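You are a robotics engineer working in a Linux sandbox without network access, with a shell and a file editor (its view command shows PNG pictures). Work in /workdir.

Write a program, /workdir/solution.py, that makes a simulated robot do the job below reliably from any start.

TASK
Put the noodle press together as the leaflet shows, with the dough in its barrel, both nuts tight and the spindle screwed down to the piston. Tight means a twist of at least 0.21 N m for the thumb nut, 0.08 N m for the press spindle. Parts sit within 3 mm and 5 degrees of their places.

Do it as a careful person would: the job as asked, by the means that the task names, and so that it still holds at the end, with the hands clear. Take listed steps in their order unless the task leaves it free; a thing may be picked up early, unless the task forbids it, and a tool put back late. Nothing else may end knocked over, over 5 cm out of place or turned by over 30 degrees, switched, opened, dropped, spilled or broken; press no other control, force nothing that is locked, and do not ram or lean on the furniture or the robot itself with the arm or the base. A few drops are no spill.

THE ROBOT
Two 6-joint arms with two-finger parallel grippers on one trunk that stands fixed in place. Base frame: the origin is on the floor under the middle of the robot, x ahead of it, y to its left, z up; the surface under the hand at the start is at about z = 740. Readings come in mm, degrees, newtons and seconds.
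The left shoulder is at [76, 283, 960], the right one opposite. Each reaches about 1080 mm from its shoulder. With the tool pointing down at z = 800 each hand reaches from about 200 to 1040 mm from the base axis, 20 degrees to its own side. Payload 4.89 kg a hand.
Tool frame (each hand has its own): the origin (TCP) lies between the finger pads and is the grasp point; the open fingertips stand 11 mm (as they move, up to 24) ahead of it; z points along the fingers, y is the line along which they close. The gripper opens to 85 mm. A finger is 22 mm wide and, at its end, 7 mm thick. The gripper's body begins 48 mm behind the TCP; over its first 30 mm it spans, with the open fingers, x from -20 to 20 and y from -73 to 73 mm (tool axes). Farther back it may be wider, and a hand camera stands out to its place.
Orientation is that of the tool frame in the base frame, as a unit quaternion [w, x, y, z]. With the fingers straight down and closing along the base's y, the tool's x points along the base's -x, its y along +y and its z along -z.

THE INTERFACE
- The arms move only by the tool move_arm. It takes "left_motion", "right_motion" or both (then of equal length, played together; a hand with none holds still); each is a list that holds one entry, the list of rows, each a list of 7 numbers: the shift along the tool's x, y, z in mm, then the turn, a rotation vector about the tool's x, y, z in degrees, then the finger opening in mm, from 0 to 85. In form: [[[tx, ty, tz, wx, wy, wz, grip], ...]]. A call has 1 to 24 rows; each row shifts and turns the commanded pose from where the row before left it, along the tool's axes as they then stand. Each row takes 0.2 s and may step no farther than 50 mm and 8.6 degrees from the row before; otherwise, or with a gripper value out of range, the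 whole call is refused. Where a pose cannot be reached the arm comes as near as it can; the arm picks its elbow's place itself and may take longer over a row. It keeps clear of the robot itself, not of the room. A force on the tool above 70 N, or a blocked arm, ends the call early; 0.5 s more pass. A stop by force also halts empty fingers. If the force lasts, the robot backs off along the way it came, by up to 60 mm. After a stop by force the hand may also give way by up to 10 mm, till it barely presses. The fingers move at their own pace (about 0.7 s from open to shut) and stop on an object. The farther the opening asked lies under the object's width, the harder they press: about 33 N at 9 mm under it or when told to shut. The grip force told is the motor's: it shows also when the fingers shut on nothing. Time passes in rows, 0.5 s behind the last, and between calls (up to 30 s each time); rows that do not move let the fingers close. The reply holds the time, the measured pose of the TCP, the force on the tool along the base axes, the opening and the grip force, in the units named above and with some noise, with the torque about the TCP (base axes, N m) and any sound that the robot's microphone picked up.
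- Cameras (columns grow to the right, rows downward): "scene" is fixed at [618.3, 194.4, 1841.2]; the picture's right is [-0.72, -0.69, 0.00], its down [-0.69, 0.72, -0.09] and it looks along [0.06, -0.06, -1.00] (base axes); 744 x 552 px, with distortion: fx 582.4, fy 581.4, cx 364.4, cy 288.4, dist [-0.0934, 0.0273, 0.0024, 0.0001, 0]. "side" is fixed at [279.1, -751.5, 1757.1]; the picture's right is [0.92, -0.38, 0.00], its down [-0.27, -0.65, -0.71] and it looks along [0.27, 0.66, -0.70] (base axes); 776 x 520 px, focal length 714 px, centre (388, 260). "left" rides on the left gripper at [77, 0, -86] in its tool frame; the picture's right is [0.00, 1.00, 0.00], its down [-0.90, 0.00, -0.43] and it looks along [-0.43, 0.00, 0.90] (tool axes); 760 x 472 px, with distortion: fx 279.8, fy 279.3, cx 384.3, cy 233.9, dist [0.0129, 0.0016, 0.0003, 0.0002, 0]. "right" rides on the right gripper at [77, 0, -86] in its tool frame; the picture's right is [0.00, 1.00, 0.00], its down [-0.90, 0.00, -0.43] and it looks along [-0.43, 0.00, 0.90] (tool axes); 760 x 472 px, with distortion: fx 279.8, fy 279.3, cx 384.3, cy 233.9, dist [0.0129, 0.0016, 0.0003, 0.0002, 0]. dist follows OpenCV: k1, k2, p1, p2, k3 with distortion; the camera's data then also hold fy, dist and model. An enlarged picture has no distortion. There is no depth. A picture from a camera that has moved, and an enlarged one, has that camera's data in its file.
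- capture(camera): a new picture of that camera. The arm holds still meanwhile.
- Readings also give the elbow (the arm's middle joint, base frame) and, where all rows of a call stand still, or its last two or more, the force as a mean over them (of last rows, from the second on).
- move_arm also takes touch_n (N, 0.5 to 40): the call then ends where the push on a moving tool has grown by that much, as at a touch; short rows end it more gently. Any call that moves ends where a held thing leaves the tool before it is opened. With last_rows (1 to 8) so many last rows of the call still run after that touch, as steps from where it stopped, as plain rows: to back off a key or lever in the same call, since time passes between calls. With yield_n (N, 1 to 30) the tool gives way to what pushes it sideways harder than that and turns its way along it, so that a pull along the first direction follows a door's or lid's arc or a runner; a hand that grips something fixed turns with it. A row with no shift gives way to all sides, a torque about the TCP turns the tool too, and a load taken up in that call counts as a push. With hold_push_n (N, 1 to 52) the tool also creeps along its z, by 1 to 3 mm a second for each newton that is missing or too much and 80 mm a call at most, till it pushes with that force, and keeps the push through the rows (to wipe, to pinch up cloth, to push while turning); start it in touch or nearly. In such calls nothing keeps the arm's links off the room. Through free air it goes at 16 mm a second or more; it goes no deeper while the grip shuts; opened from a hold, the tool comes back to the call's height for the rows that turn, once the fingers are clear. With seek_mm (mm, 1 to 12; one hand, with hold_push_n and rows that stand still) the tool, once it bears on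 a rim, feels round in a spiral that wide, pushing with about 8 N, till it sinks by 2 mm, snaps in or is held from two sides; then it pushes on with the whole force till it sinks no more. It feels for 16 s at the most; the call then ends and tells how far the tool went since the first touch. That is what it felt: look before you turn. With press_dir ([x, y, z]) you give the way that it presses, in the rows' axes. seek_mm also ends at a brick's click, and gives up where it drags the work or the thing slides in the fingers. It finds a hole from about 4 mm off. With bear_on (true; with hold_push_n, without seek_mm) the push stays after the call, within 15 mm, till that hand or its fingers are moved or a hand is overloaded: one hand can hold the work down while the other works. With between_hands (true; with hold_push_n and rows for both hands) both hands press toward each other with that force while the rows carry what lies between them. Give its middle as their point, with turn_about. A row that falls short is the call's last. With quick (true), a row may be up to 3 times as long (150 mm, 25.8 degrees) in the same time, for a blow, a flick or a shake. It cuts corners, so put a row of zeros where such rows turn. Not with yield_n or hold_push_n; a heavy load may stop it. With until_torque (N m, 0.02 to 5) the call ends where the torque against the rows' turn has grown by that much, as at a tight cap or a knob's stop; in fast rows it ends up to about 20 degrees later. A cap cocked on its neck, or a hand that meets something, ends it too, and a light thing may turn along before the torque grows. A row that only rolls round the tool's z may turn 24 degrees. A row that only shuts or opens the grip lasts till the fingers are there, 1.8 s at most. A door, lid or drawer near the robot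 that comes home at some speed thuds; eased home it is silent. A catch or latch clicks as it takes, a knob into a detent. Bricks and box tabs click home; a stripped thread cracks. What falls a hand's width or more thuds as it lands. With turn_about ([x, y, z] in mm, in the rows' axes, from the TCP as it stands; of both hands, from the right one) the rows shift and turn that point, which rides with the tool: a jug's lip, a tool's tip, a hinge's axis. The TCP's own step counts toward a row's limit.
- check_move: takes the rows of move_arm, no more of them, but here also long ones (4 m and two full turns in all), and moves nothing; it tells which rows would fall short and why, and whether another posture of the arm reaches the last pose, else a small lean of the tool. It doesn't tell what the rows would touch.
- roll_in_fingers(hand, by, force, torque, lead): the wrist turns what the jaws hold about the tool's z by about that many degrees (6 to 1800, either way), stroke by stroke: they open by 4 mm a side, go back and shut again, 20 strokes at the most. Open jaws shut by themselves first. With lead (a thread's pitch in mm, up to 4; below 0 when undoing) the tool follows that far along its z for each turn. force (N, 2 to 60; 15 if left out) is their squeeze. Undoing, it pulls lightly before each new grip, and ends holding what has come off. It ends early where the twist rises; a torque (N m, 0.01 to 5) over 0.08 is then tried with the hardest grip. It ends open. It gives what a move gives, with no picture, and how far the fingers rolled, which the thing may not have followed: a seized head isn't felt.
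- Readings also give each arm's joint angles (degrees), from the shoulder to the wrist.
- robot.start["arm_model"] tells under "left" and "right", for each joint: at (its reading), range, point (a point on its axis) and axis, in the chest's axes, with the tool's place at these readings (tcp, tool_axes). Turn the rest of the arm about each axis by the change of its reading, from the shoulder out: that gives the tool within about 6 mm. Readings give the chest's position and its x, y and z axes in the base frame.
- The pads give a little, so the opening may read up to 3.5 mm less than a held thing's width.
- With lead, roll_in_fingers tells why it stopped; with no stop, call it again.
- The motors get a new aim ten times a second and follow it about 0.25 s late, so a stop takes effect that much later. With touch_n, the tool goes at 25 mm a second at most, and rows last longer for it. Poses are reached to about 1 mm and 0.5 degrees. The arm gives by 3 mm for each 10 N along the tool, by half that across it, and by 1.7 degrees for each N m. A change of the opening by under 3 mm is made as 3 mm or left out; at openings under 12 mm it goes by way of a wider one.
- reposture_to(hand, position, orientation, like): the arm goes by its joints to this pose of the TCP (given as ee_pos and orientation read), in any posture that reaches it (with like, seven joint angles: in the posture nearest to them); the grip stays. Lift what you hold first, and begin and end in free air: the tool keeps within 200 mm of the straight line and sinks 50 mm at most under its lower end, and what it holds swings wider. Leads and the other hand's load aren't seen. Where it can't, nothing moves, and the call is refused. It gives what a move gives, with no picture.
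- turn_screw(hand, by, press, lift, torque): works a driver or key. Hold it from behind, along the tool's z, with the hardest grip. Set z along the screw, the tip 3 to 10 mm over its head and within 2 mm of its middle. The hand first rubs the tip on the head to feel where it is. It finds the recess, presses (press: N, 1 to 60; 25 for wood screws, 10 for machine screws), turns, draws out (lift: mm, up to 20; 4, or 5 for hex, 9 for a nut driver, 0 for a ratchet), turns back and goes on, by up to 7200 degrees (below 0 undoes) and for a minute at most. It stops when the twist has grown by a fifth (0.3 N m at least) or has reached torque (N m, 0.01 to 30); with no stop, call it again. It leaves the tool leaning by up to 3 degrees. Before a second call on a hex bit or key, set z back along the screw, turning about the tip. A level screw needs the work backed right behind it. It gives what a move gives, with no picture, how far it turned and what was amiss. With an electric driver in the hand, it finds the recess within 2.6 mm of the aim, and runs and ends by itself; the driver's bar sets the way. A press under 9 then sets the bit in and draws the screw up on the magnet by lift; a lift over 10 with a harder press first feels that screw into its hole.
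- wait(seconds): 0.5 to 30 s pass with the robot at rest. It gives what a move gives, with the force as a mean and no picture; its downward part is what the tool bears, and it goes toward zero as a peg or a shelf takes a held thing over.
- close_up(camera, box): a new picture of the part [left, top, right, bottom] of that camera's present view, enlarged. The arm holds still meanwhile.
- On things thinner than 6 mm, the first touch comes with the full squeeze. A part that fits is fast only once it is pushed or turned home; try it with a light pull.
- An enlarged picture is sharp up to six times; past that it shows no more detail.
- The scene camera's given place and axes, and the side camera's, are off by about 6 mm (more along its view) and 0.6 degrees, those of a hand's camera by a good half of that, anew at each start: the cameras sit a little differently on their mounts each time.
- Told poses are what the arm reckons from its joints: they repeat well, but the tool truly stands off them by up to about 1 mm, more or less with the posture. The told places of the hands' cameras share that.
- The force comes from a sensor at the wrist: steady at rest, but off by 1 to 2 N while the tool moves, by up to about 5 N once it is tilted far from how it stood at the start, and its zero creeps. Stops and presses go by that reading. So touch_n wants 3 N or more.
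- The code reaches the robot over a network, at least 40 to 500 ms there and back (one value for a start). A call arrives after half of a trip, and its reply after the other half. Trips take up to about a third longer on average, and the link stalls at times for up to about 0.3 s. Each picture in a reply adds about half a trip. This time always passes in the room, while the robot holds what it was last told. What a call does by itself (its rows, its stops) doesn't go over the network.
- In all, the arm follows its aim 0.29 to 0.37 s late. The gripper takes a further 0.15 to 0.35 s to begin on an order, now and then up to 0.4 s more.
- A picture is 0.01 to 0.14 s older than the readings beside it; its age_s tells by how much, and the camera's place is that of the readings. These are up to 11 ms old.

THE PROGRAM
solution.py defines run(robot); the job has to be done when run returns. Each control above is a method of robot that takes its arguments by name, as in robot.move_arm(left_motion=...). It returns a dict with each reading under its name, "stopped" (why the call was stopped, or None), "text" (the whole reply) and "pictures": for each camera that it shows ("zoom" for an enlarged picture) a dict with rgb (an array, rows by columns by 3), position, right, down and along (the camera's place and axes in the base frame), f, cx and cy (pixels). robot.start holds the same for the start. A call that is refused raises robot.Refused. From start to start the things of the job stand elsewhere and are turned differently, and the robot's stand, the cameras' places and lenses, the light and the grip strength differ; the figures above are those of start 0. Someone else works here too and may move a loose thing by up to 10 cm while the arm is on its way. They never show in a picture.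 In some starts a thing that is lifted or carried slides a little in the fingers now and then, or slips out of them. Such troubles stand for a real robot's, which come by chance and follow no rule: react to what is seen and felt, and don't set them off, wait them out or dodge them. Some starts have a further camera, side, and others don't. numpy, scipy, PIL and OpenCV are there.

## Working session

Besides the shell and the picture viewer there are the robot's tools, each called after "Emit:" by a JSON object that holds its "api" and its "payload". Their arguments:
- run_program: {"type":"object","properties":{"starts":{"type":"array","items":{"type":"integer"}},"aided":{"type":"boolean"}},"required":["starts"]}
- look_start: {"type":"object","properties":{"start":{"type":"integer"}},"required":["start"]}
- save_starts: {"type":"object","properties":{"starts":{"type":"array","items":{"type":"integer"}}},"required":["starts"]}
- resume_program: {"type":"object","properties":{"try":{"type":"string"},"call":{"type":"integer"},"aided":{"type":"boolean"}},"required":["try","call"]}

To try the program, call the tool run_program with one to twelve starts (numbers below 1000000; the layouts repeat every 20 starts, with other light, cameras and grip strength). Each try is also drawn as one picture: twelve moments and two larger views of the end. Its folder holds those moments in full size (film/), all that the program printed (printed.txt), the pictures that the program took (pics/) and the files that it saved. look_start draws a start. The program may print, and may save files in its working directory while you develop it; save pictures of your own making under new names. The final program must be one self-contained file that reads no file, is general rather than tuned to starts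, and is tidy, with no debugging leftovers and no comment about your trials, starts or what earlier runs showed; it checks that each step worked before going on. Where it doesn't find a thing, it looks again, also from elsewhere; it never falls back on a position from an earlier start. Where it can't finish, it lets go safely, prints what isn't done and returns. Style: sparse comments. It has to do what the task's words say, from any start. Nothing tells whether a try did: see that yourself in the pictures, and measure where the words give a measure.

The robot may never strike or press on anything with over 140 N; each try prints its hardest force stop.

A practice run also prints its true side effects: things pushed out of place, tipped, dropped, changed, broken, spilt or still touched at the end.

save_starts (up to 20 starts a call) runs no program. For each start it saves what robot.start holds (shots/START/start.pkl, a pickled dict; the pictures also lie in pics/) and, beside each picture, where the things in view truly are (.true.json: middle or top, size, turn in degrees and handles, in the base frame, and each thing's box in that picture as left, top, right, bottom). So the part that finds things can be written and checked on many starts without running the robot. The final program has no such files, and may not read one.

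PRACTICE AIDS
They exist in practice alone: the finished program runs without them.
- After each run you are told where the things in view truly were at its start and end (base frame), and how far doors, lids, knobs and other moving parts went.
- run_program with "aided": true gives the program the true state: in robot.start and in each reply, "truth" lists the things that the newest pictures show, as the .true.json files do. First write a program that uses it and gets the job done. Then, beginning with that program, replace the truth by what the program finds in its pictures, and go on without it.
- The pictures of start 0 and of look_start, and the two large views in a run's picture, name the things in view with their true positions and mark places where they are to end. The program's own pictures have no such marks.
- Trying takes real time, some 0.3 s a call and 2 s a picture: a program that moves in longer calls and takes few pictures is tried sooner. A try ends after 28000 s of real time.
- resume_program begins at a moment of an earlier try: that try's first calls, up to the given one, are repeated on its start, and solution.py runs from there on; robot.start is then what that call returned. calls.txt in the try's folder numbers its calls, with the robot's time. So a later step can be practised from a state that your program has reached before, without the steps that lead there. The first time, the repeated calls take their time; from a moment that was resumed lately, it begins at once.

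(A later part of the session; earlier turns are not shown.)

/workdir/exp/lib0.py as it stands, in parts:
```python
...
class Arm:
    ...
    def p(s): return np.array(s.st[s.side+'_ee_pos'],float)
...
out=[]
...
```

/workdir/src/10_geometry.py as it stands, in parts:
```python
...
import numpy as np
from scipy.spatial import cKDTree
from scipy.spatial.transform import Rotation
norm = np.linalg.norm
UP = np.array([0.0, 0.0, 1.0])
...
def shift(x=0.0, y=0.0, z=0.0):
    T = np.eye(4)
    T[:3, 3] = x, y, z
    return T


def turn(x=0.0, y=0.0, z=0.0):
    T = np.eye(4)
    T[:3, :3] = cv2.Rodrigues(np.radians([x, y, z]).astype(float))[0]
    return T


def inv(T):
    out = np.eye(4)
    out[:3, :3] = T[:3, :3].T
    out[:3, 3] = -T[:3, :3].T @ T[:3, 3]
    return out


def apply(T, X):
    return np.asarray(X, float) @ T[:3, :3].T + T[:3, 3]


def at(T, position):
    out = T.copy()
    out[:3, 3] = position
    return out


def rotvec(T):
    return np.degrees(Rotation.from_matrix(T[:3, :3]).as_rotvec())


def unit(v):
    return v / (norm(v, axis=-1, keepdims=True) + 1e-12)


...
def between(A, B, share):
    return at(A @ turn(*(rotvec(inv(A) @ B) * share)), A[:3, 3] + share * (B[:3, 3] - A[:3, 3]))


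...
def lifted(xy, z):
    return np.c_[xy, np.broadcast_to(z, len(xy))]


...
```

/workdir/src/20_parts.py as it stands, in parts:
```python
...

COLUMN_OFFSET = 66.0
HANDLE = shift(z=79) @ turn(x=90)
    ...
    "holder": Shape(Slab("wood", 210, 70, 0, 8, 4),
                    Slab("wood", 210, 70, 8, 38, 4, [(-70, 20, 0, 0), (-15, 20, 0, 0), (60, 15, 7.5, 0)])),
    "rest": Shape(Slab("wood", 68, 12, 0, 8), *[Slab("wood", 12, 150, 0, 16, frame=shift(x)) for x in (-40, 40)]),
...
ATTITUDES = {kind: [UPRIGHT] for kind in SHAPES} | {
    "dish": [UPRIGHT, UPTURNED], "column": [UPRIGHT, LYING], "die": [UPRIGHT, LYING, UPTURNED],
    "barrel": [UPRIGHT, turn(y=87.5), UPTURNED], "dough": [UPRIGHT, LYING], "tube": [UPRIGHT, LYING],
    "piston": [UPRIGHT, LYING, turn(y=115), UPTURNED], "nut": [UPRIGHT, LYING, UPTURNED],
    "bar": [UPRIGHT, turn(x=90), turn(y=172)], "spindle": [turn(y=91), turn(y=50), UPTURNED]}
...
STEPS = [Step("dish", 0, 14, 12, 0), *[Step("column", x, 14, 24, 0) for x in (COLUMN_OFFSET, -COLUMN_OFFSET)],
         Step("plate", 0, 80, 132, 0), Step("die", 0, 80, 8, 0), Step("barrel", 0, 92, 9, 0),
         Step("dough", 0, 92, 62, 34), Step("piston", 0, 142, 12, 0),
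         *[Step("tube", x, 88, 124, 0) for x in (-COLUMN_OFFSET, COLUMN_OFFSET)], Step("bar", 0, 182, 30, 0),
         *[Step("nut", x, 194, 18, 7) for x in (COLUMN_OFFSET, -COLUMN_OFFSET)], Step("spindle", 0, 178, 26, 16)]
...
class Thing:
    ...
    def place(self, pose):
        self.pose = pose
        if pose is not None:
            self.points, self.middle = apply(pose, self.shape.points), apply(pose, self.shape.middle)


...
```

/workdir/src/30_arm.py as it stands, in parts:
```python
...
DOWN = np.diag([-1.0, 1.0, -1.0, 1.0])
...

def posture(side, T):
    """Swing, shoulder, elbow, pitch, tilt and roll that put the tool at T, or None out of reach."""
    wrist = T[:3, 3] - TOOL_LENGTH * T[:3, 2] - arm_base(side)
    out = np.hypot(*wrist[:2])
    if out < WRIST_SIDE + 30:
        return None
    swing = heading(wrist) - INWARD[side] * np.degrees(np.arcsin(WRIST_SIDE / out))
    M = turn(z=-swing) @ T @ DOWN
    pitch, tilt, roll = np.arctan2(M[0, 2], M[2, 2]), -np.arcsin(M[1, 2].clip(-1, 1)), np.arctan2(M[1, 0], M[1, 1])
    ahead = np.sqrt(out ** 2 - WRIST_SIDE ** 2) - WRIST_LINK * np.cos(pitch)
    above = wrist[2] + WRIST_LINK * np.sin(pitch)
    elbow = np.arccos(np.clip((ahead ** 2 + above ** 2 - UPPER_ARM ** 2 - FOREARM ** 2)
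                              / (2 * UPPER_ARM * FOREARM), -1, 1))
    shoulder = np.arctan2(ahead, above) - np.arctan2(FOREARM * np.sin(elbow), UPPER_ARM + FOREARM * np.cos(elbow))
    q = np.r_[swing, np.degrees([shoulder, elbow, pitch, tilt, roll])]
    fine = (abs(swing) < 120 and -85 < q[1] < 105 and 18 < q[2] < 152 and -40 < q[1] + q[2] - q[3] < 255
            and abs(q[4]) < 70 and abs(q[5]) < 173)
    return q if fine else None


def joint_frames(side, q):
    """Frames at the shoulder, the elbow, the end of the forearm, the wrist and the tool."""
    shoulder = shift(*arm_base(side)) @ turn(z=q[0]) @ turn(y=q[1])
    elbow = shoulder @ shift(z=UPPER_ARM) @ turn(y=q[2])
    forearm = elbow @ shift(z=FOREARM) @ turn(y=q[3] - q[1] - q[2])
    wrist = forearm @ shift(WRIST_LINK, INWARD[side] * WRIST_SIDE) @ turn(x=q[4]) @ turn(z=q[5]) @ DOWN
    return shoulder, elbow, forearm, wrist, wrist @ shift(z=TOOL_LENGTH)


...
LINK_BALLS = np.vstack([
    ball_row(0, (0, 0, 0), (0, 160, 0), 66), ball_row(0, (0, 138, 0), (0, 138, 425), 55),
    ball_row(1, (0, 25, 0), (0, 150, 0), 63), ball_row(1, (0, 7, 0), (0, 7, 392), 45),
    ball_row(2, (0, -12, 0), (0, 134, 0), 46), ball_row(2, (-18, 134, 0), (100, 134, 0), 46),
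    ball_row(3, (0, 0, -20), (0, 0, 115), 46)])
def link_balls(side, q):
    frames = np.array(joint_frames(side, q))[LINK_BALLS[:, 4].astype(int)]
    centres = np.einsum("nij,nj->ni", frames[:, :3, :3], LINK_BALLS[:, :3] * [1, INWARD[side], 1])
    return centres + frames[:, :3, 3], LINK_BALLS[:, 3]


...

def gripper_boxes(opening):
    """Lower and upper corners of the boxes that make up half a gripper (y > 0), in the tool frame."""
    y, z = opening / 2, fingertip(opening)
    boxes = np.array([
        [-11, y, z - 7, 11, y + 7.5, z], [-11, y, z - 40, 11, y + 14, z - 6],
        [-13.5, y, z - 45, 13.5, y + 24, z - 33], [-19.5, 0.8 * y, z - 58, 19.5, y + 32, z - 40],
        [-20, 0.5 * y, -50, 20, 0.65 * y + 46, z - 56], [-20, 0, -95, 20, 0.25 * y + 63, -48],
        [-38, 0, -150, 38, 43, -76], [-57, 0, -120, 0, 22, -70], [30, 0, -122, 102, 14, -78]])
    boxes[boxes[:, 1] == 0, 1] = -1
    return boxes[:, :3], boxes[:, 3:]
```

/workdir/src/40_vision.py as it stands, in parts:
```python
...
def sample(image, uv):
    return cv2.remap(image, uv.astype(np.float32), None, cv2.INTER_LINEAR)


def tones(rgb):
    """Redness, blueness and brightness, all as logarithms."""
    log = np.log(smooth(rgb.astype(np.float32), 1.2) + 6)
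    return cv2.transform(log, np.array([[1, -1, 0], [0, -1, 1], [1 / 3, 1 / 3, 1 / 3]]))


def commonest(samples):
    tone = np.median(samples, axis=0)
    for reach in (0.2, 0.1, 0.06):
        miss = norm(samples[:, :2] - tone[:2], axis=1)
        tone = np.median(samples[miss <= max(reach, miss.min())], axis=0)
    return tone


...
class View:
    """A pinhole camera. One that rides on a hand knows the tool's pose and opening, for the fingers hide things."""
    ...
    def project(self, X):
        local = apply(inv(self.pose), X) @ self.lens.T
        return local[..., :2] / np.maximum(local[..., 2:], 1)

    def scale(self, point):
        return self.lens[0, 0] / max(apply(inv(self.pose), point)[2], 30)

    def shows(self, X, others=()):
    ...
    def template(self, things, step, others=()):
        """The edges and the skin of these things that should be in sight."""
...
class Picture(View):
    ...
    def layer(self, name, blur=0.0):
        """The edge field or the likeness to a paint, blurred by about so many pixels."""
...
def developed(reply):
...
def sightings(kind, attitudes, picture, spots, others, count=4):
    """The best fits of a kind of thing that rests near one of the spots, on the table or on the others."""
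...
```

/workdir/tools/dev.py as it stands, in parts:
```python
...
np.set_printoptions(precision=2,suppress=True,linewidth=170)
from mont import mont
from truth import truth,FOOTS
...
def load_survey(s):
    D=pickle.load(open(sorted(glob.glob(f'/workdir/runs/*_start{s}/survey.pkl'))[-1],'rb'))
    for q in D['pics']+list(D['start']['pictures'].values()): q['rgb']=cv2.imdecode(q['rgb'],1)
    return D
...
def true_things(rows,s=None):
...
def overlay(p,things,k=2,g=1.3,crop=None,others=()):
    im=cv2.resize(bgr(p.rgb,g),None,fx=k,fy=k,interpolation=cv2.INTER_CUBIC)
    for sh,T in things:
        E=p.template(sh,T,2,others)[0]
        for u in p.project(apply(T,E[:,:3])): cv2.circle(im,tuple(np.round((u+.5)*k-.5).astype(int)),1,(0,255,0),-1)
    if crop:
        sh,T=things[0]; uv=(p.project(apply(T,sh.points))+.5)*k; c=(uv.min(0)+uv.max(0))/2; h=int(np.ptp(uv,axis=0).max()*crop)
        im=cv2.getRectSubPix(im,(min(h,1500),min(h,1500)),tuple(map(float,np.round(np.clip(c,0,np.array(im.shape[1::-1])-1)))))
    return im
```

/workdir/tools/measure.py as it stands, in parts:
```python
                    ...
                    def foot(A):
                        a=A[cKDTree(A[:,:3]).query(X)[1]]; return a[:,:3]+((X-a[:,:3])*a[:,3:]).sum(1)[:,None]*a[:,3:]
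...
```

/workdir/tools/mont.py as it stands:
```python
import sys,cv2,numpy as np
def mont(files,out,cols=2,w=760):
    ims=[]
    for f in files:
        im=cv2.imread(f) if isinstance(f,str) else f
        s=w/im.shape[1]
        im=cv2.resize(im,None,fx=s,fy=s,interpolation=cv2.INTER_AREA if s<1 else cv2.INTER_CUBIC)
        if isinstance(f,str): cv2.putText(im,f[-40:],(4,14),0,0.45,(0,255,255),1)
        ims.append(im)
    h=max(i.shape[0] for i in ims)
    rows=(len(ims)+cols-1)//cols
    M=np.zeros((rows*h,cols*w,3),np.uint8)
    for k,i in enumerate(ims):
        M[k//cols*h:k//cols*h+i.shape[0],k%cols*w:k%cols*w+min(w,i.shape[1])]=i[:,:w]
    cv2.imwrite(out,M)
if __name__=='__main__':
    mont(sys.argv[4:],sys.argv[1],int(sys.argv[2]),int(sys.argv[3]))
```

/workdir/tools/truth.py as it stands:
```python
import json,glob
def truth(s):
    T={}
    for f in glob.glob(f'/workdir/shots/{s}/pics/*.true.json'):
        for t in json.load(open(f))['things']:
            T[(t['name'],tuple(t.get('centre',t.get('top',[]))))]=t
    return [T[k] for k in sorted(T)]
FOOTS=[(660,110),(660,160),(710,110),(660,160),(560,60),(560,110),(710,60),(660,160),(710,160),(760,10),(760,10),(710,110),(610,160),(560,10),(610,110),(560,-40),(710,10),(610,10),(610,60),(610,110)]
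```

```bash
cd /workdir && cat >> src/30_arm.py <<'EOF'


FAR = 30.0


def box_gap(low, high, X, radius=0.0):
    outside = np.maximum(np.maximum(low - X[:, None], X[:, None] - high), 0)
    return (np.sqrt((outside ** 2).sum(2).min(1)) - radius).min(initial=FAR)


def gripper_gap(tool, opening, X, radius=0.0):
    local = apply(inv(tool), X)
    local[:, 1] = np.abs(local[:, 1])
    low, high = gripper_boxes(opening)
    near = ((local > low.min(0) - FAR - radius) & (local < high.max(0) + FAR + radius)).all(1)
    return box_gap(low, high, local[near], radius)


def gripper_reach(tool, opening, direction):
    """How far the gripper extends in a direction of the base frame."""
    x, y, z = direction @ tool[:3, :3]
    return direction @ tool[:3, 3] + np.maximum(*(c * [x, abs(y), z] for c in gripper_boxes(opening))).sum(1).max()


def effort(side, A, B):
    """About how many seconds the way between two poses takes."""
    a, b = posture(side, A, slack=4), posture(side, B)
    if a is None or b is None:
        return np.inf
    return max(norm(A[:3, 3] - B[:3, 3]) / 200, norm(np.r_[(b - a)[3:5], (b - a)[[0, 5]].sum()]) / 42)
EOF
python3 - <<'EOF'
s=open('src/30_arm.py').read()
s=s.replace('def posture(side, T):','def posture(side, T, slack=0.0):')
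i=s.index('    fine = (abs'); j=s.index('def joint_frames')
s=s[:i]+'''    joints = np.r_[q[:3], q[1] + q[2] - q[3], q[4:]]
    return q if (joints > JOINT_RANGE[0] - 2 * slack).all() and (joints < JOINT_RANGE[1] + 2 * slack).all() else None


'''+s[j:]
s=s.replace('242.0\n','242.0\nJOINT_RANGE = np.array([[-120, -85, 22, -40, -68, -165], [120, 102, 152, 255, 68, 165]])\n')
s=s.replace('2 * slack','slack').replace('slack=4','slack=9')
s=s.replace('def gripper_boxes','@cache\ndef gripper_boxes')
open('src/30_arm.py','w').write(s)
EOF
cat > src/50_hand.py <<'EOF'


# ---------------------------------------------------------------- driving the robot

class Setback(Exception):
    """Something did not go as planned; the job looks again and goes on from what it finds."""


class Link:
    """The robot with its latest readings."""

    def __init__(self, robot):
        self.robot, self.readings = robot, {}
        self.call("wait", seconds=0.5)

    def call(self, control, **arguments):
        try:
            reply = getattr(self.robot, control)(**arguments)
        except self.robot.Refused as refusal:
            raise Setback(f"{control} was refused: {refusal}") from refusal
        self.readings.update(reply)
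        return reply

    def close_up(self, camera, size, low, high):
        extent = np.minimum(np.max((high - low) / size) * size, size - 1)
        low = np.clip((low + high - extent) / 2, 0, size - extent)
        return developed(self.call("close_up", camera=camera, box=[int(v) for v in (*low, *(low + extent))]))


MOUNT = shift(77, 0, -86) @ turn(y=-25.5) @ turn(z=90)
Load = namedtuple("Load", "thing grip width")


class Hand:
    def __init__(self, link, side):
        self.link, self.side, self.load, self.mount, self.bias = link, side, None, MOUNT, np.zeros(3)
        self.opening = min(round(self.width), 85)
        self.wide = developed(link.call("capture", camera=side))
        self.offsets = [(self.wide.pose @ inv(MOUNT))[:3, 3] - self.reading("ee_pos")]
        self.table_tone = None

    def reading(self, name):
        return np.array(self.link.readings[f"{self.side}_{name}"], float)

    @property
    def pose(self):
        T = shift(*self.reading("ee_pos") + np.mean(self.offsets, axis=0) + self.bias)
        T[:3, :3] = Rotation.from_quat(np.roll(self.reading("orientation"), -1)).as_matrix()
        return T

    @property
    def width(self):
        return float(self.reading("grip_width"))

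    @property
    def span(self):
        return self.load.width if self.load else self.opening

    def holds(self):
        if self.load.thing.kind == "dough":
            return self.reading("gripper_force") > 0.8
        return self.reading("gripper_force") > 8 and max(self.load.width - 7, 1.5) < self.width < self.load.width + 7

    def run(self, steps, **guards):
        """Plays steps of the tool and tells whether they were cut short."""
        rows = [[*map(float, step), float(self.opening)][:7] for step in steps]
        return any(self.link.call("move_arm", **{f"{self.side}_motion": [rows[k:k + 24]]}, **guards)["stopped"]
                   for k in range(0, len(rows), 24))

    def follow(self, poses, **guards):
        moves = [inv(a) @ b for a, b in zip([self.pose, *poses], poses)]
        return self.run([[*T[:3, 3], *rotvec(T)] for T in moves], **guards)

    def line(self, goal, step=25.0, **guards):
        start = self.pose
        count = int(max(norm(goal[:3, 3] - start[:3, 3]) / step, norm(rotvec(inv(start) @ goal)) / 4)) + 1
        return self.follow([between(start, goal, (k + 1) / count) for k in range(count)], **guards)

    def feel(self, goal, force):
        return self.line(goal, 5.0 + norm(goal[:3, 3] - self.pose[:3, 3]) // 110 * 5, touch_n=force)

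    def grip(self, opening):
        self.opening = opening
        self.run([np.zeros(6)])

    def pause(self):
        self.run([np.zeros(6)] * 3)

    def view(self, tool):
        return View(tool @ self.mount, self.wide.lens, self.wide.size, (tool, self.span))

    def snap(self, points=None, margin=0.0):
        """A picture from the hand's camera: the whole view, or a close-up of some points."""
        if points is None:
            picture = developed(self.link.call("capture", camera=self.side))
        else:
            view = self.view(self.pose)
            uv, margin = view.project(points), margin * view.scale(points.mean(0))
            margin = np.maximum(margin, (view.size / 6 - np.ptp(uv, axis=0)) / 2)
            picture = self.link.close_up(self.side, view.size, uv.min(0) - margin, uv.max(0) + margin)
        tool = picture.pose @ inv(MOUNT)
        self.offsets.append(tool[:3, 3] - self.reading("ee_pos"))
        tool = shift(*self.bias) @ tool
        picture.pose, picture.gripper = tool @ self.mount, (tool, round(self.width))
        return picture
EOF
cat > src/60_world.py <<'EOF'


# ---------------------------------------------------------------- what is where

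CONVINCING = 0.42
GRID = 4.0
SEARCH_ORDER = ["foot", "holder", "rest", "saucer", "plate", "bar", "dish", "die", "dough", "column", "spindle",
                "tube", "barrel", "piston", "nut"]


def disc(diameter):
    return cv2.getStructuringElement(cv2.MORPH_ELLIPSE, [int(diameter / GRID) | 1] * 2)


def warped(picture, view):
    H = view.lens @ (inv(view.pose) @ picture.pose)[:3, :3] @ np.linalg.inv(picture.lens)
    image = cv2.warpPerspective(cv2.cvtColor(picture.rgb, cv2.COLOR_RGB2RGBA), H, view.size)
    return image[..., :3].copy(), image[..., 3] == 255


def plan_view(eye, corners, scale):
    """A camera at the eye that looks straight down and just takes in the corners."""
    low, high = corners.min(0), corners.max(0)
    f = scale * (eye[2] - low[2])
    lens = np.array([[f, 0, scale * (high[1] - eye[1])], [0, f, scale * (high[0] - eye[0])], [0, 0, 1]])
    return View(at(DOWN @ turn(z=-90), eye), lens, (scale * (high - low)[1::-1]).astype(int))


class World:
    def __init__(self, link, hands):
        self.link, self.hands, self.height, self.scene_error = link, hands, 740.0, np.zeros(3)
        kinds = [step.kind for step in STEPS] + ["foot", "holder", "rest", "saucer"]
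        self.things = [Thing(kind) for kind in sorted(kinds, key=SEARCH_ORDER.index)]
        self.foot, self.holder = self.things[:2]
        self.corners, self.spots, self.clutter, self.walls = None, None, np.empty((0, 3)), []

    def standing(self, *skipped):
        return [thing for thing in self.things if thing.pose is not None and thing not in skipped]

    def press(self):
        return [self.foot] + [thing for thing in self.things if thing.step]

    def partner(self, hand):
        return self.hands[hand is self.hands[0]]

    def goal(self, step):
        return self.foot.pose @ shift(step.along, 0, step.height)

    def spots_near(self, point, reach):
        return self.spots[norm(self.spots[:, :2] - point[:2], axis=1) < reach]

    def overhead(self):
        """A sharp picture of the whole table, pieced together from close-ups of the scene camera."""
        wide = developed(self.link.call("capture", camera="scene"))
        grid = np.dstack([*np.mgrid[200:1400:GRID, -900:900:GRID], np.full((300, 450), self.height)])
        wide.table_tone = commonest(sample(wide.tones, wide.project(grid[75:160, 150:320])).reshape(-1, 3))
        if self.corners is None:
            bare = cv2.morphologyEx(np.uint8(sample(wide.layer("table"), wide.project(grid)) > 0.5),
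                                    cv2.MORPH_OPEN, disc(30))
            rim = max(cv2.findContours(bare, cv2.RETR_EXTERNAL, cv2.CHAIN_APPROX_NONE)[0], key=cv2.contourArea)
            self.corners = grid[0, 0] + lifted(cv2.boxPoints(cv2.minAreaRect(rim))[:, ::-1] * GRID, 0)
        view = plan_view(wide.pose[:3, 3], self.corners, 1.3)
        rough = warped(wide, view)[0]
        rgb = rough.copy()
        uv = wide.project(self.corners).clip(0, wide.size)
        cuts = np.linspace(uv.min(0), uv.max(0), 4)
        for i, j in itertools.product(range(3), repeat=2):
            low, high = cuts[[i, j], [0, 1]], cuts[[i + 1, j + 1], [0, 1]]
            tile, inside = warped(self.link.close_up("scene", wide.size, low - 5, high + 5), view)
            if inside.any():
                gain = np.median((rough[inside][::40] + 1.0) / (tile[inside][::40] + 1.0))
                rgb[inside] = (tile[inside] * gain.clip(0.5, 2)).clip(0, 255)
        picture = Picture(rgb, shift(*self.scene_error) @ view.pose, view.lens)
        picture.table_tone = commonest(picture.tones[::8, ::8].reshape(-1, 3))
        self.map_room(picture, grid)
        return picture

    def map_room(self, picture, grid):
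        """Finds the free part of the table, the bulky things on it and the walls beyond its far and left edges."""
        table = np.zeros(grid.shape[:2], np.uint8)
        cv2.fillPoly(table, [np.int32((self.corners + self.scene_error - grid[0, 0])[:, 1::-1] / GRID)], 1)
        covered = np.uint8(sample(picture.layer("table", 2), picture.project(grid)) < 0.4)
        bulky = cv2.morphologyEx(covered, cv2.MORPH_OPEN, disc(160))
        self.spots = grid[table > cv2.erode(bulky, disc(30))]
        for _ in range(8):
            bulky = cv2.dilate(bulky, None) & cv2.morphologyEx(covered, cv2.MORPH_OPEN, np.ones((17, 17)))
        bulky &= cv2.erode(table, disc(60))
        # One picture tells no heights, so a bulky thing is taken to rise steeply from its rim.
        tops = (1.5 * GRID * cv2.distanceTransform(bulky | 1 - cv2.erode(table, disc(60)), cv2.DIST_L2, 5)).clip(70, 290)
        cells = bulky[::2, ::2] > 0
        self.clutter = grid[::2, ::2][cells] + tops[::2, ::2][cells, None] * UP
        normals = unit(self.corners - np.roll(self.corners, 1, axis=0))
        self.walls = [(n, ((self.corners + self.scene_error) @ n).max() + 5) for n in normals[normals[:, :2].argmax(0)]]

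    def find(self, thing, picture, spots, thorough):
        others, attitudes = self.standing(thing), ATTITUDES[thing.kind]
        fits = []
        if thing.kind == "column" and self.holder.pose is not None:
            ghosts = [Thing("column", self.holder.pose @ shift(x, 0, 8)) for x in HOLDER_SOCKETS]
            fits = [fit([ghost], [picture], [1, 1, 0, 0.5, 0.5, 1], others, finest=0.6) for ghost in ghosts
                    if all(norm(ghost.middle - other.middle) > 20 for other in others)]
        for group in ([attitudes] if thorough else [attitudes[:1], attitudes[1:]]):
            if thorough or not any(found.score > (CONVINCING if thing.kind == "column" else 0.66) for found in fits):
                fits += sightings(thing.kind, group, picture, spots, others)
        best = max(fits, key=lambda found: found.score, default=Fit(0, None, 0))
        thing.place(best.pose if best.score > (0.22 if thing.kind == "rest" else CONVINCING) else None)

    def refresh(self, picture, things, leeway):
        """Follows the things that are in sight, and looks about for those that are not where they were."""
        for thing in things:
            others = self.standing(thing)
            if thing.pose is None:
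                self.find(thing, picture, self.spots[picture.shows(self.spots)], thorough=False)
            elif visibility(picture, thing, others) > 0.4:
                found = fit([thing], [picture], [leeway, leeway, 0, 0, 0, 2], others, finest=0.6)
                if found.score > CONVINCING:
                    thing.place(found.pose)
                else:
                    self.find(thing, picture, self.spots_near(thing.middle, 150), thorough=False)

    def loose(self):
        return [thing for thing in self.things[1:] if not thing.step
                and not any(hand.load and hand.load.thing is thing for hand in self.hands)]

    def snap(self, hand, points=None, margin=0.0):
        picture = hand.snap(points, margin)
        spots = self.spots[::7][picture.shows(self.spots[::7])]
        spots = spots[::len(spots) // 300 + 1]
        spots = spots[picture.shows(spots, self.standing())]
        if len(spots) > 40:
            tone = commonest(sample(picture.tones, picture.project(spots)[None])[0])
            if hand.table_tone is None or norm((tone - hand.table_tone)[:2]) < 0.12:
                hand.table_tone = tone
        picture.table_tone = hand.table_tone
        return picture

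    def gaps(self, hand, tool, opening, skipped=None):
        """How far the gripper and the arm are from each obstacle, in mm."""
        q = posture(hand.side, tool, slack=6)
        if q is None:
            return np.array([-FAR])
        centres, radii = link_balls(hand.side, q)
        other = self.partner(hand)
        planes = [(-UP, -self.height), *self.walls]
        gaps = [limit - gripper_reach(tool, opening, n) for n, limit in planes]
        arm = [limit - (centres @ n + radii)[LINK_BALLS[:, 4] > 0].max() for n, limit in planes]
        ours, theirs = bulk(hand.side, tool), bulk(other.side, other.pose)
        arm.append((cdist(ours[:, :3], theirs[:, :3]) - ours[:, 3:] - theirs[:, 3]).min())
        arm.append(gripper_gap(tool, opening, centres[LINK_BALLS[:, 4] < 2], 60))
        middle = apply(tool, [0, 0, -60])
        clouds = [thing.points for thing in self.standing(skipped)
                  if norm(thing.middle - middle) < thing.shape.radius + 400]
        for cloud in clouds + [self.clutter[norm(self.clutter - middle, axis=1) < 400]]:
            if len(cloud):
                if norm(cloud[::5] - middle, axis=1).min() < 160:
                    gaps.append(gripper_gap(tool, opening, cloud))
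                low = centres[:, 2] - radii < cloud[:, 2].max() + FAR
                arm.append((cdist(centres[low], cloud[::3]) - radii[low, None]).min(initial=FAR))
        return np.array(gaps + [2 * min(arm) - 15])

    def load_gap(self, shape, pose):
        clouds = [thing.points for thing in self.standing()] + [self.clutter]
        return min(apply(pose, shape.points)[:, 2].min() - self.height,
                   box_gap(shape.low[None], shape.high[None], apply(inv(pose), np.vstack(clouds)[::2])))


def bulk(side, tool):
    """Balls round a whole arm and its gripper."""
    return np.vstack([np.column_stack(link_balls(side, posture(side, tool, slack=360))),
                      [*apply(tool, [15, 0, -65]), 105]])


def visibility(view, thing, others):
    face = apply(thing.pose, thing.shape.face(apply(inv(thing.pose), view.pose[:3, 3]), 60)[:, :3])
    return view.shows(face, others).sum() / max(len(face), 1)
EOF
sed -i 's/^COLUMN_OFFSET = 66.0/COLUMN_OFFSET = 66.0\nHOLDER_SOCKETS = (-15, -70)/; s/\[(-70, 20, 0, 0), (-15, 20, 0, 0), (60, 15, 7.5, 0)\]/[(x, 20, 0, 0) for x in HOLDER_SOCKETS] + [(60, 16, 8, 0)]/' src/20_parts.py
sed -i 's/^from scipy.spatial import cKDTree/from scipy.spatial.distance import cdist/' src/10_geometry.py
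sed -i 's/^from mont import mont/from mont import mont\nfrom scipy.spatial import cKDTree/' tools/dev.py
cat > /tmp/b.py <<'EOF'
import sys,time; sys.path.insert(0,'/workdir/tools')
from dev import *
class FakeLink:
    def __init__(s,D): s.D=D; s.k=0
    def call(s,c,**k): return {'pictures':{'a':[p for p in s.D['pics'] if p['tag']=='scene'][0]}}
    def close_up(s,*a):
        s.k+=1; return developed({'pictures':{'a':[p for p in s.D['pics'] if p['tag']=='tile'][s.k%9]}})
if __name__=='__main__':
  ims=[]
  for s in map(int,sys.argv[1:]):
    D=load_survey(s); t0=time.time(); W=World(FakeLink(D),[]); P=W.overhead(); th=true_things(D['truth'],s); out=[]; t1=time.time()
    for t in W.things:
        t2=time.time(); W.refresh(P,[t],4)
        if t.pose is None: out.append(t.kind+' NONE'); continue
        e=min([t.middle-apply(u.pose,u.shape.middle) for u in th if u.kind==t.kind]+[np.ones(3)*999],key=norm)
        if t.kind=='foot': off=e
        t.err=norm(e-off); t.dt=time.time()-t2
    for t in W.standing(): out.append(f'{t.kind} {fit([t],[P],[.5,.5,0,0,0,0],W.standing(t)).score:.2f}'+(f' E{t.err:.0f}' if 999>t.err>9 else '')+(f' T{t.dt:.0f}' if t.dt>2 else ''))
    print(s,round(t1-t0,1),round(time.time()-t1,1),[round(l-n@[*FOOTS[s%20],0]-n@off) for n,l in W.walls],', '.join(out))
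    im=overlay(P,[(t.shape,t.pose) for t in W.standing()])
    for u in P.project(W.clutter*[1,1,0]+[0,0,740]): cv2.circle(im,tuple((u*2).astype(int)),2,(0,0,255),-1)
    ims.append(im)
  mont(ims[-4:],'/workdir/view/a.png',2,990)
EOF
python3 - <<'EOF'
s=open('/workdir/tools/dev.py').read()
s=s.replace("E=p.template(sh,T,2,others)[0]","E=p.template([types.SimpleNamespace(shape=sh,pose=T)],2,others)[0]").replace("p.project(apply(T,E[:,:3]))","p.project(E[:,:3])")
open('/workdir/tools/dev.py','w').write(s)
EOF
python3 /tmp/b.py 20 21 22 24 27 28 23 25 26 29
```

```text
20 0.5 25.2 [454, 603] foot 0.80, holder 0.74, rest 0.78, saucer 0.69, plate 0.90, bar 0.82, dish 0.75, die 0.82, dough 0.78, column 0.75, column 0.73, spindle 0.53 T13, tube 0.84, tube 0.83, barrel 0.80, piston 0.76, nut 0.69, nut 0.66 T2
21 0.6 21.2 [452, 606] foot 0.78, holder 0.75, rest 0.69, saucer 0.72, plate 0.81, bar 0.80, dish 0.79, die 0.81, dough 0.79, column 0.75, column 0.72, spindle 0.79 E718 T12, tube 0.87, tube 0.86, barrel 0.82, piston 0.80, nut 0.75, nut 0.74
22 0.5 20.9 [448, 598] foot 0.76, holder 0.70, rest 0.69, saucer 0.71, plate 0.82, bar 0.81, dish 0.81, die 0.80, dough 0.81, column 0.73, column 0.69, spindle 0.63 E512 T12, tube 0.83, tube 0.82, barrel 0.76, piston 0.79, nut 0.70, nut 0.67
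24 0.5 18.3 [454, 610] foot 0.78, holder 0.67, rest 0.76, saucer 0.71, plate 0.84, bar 0.80, dish 0.76, die 0.81, dough 0.76, column 0.76, column 0.72, spindle 0.53 T10, tube 0.85, tube 0.84, barrel 0.79, piston 0.79, nut 0.72, nut 0.69
27 0.5 22.3 [455, 601] foot 0.79, holder 0.80, rest 0.68, saucer 0.65, plate 0.90, bar 0.79, dish 0.77, die 0.78, dough 0.78, column 0.78, column 0.76, spindle 0.66 E381 T11, tube 0.83, tube 0.82, barrel 0.75, piston 0.79, nut 0.74, nut 0.65
28 0.5 22.0 [452, 603] foot 0.76, holder 0.71, rest 0.68, saucer 0.67, plate 0.83, bar 0.81, dish 0.78, die 0.78, dough 0.82, column 0.73, column 0.70, spindle 0.57 T12, tube 0.83, tube 0.81, barrel 0.79, piston 0.78, nut 0.72, nut 0.72
23 0.6 22.1 [457, 609] foot 0.72, holder 0.63 T2, rest 0.61, saucer 0.63, plate 0.84, bar 0.73, dish 0.75, die 0.76, dough 0.75, column 0.74, column 0.72, spindle 0.59 T12, tube 0.88, tube 0.85, barrel 0.79, piston 0.76, nut 0.73, nut 0.68
25 0.5 30.6 [451, 611] foot 0.76, holder 0.77 T2, rest 0.60, saucer 0.67, plate 0.76, bar 0.76, dish 0.72, die 0.78, dough 0.81, column 0.76, column 0.74, spindle 0.60 T17, tube 0.81, tube 0.76, barrel 0.79, piston 0.79, nut 0.63 T2, nut 0.61 T2
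26 0.5 21.2 [454, 603] foot 0.79, holder 0.63, rest 0.73, saucer 0.76, plate 0.86, bar 0.68, dish 0.81, die 0.79, dough 0.84, column 0.48 E574, column 0.46 E136, spindle 0.54 T10, tube 0.87, tube 0.84, barrel 0.80, piston 0.76, nut 0.73, nut 0.71
29 0.5 28.6 [453, 601] foot 0.80, holder 0.68, rest 0.72, saucer 0.70, plate 0.83, bar 0.81 T5, dish 0.78, die 0.82, dough 0.86, column 0.76, column 0.71, spindle 0.59 E484 T15, tube 0.83, tube 0.82, barrel 0.77, piston 0.80, nut 0.73 E10, nut 0.71
```

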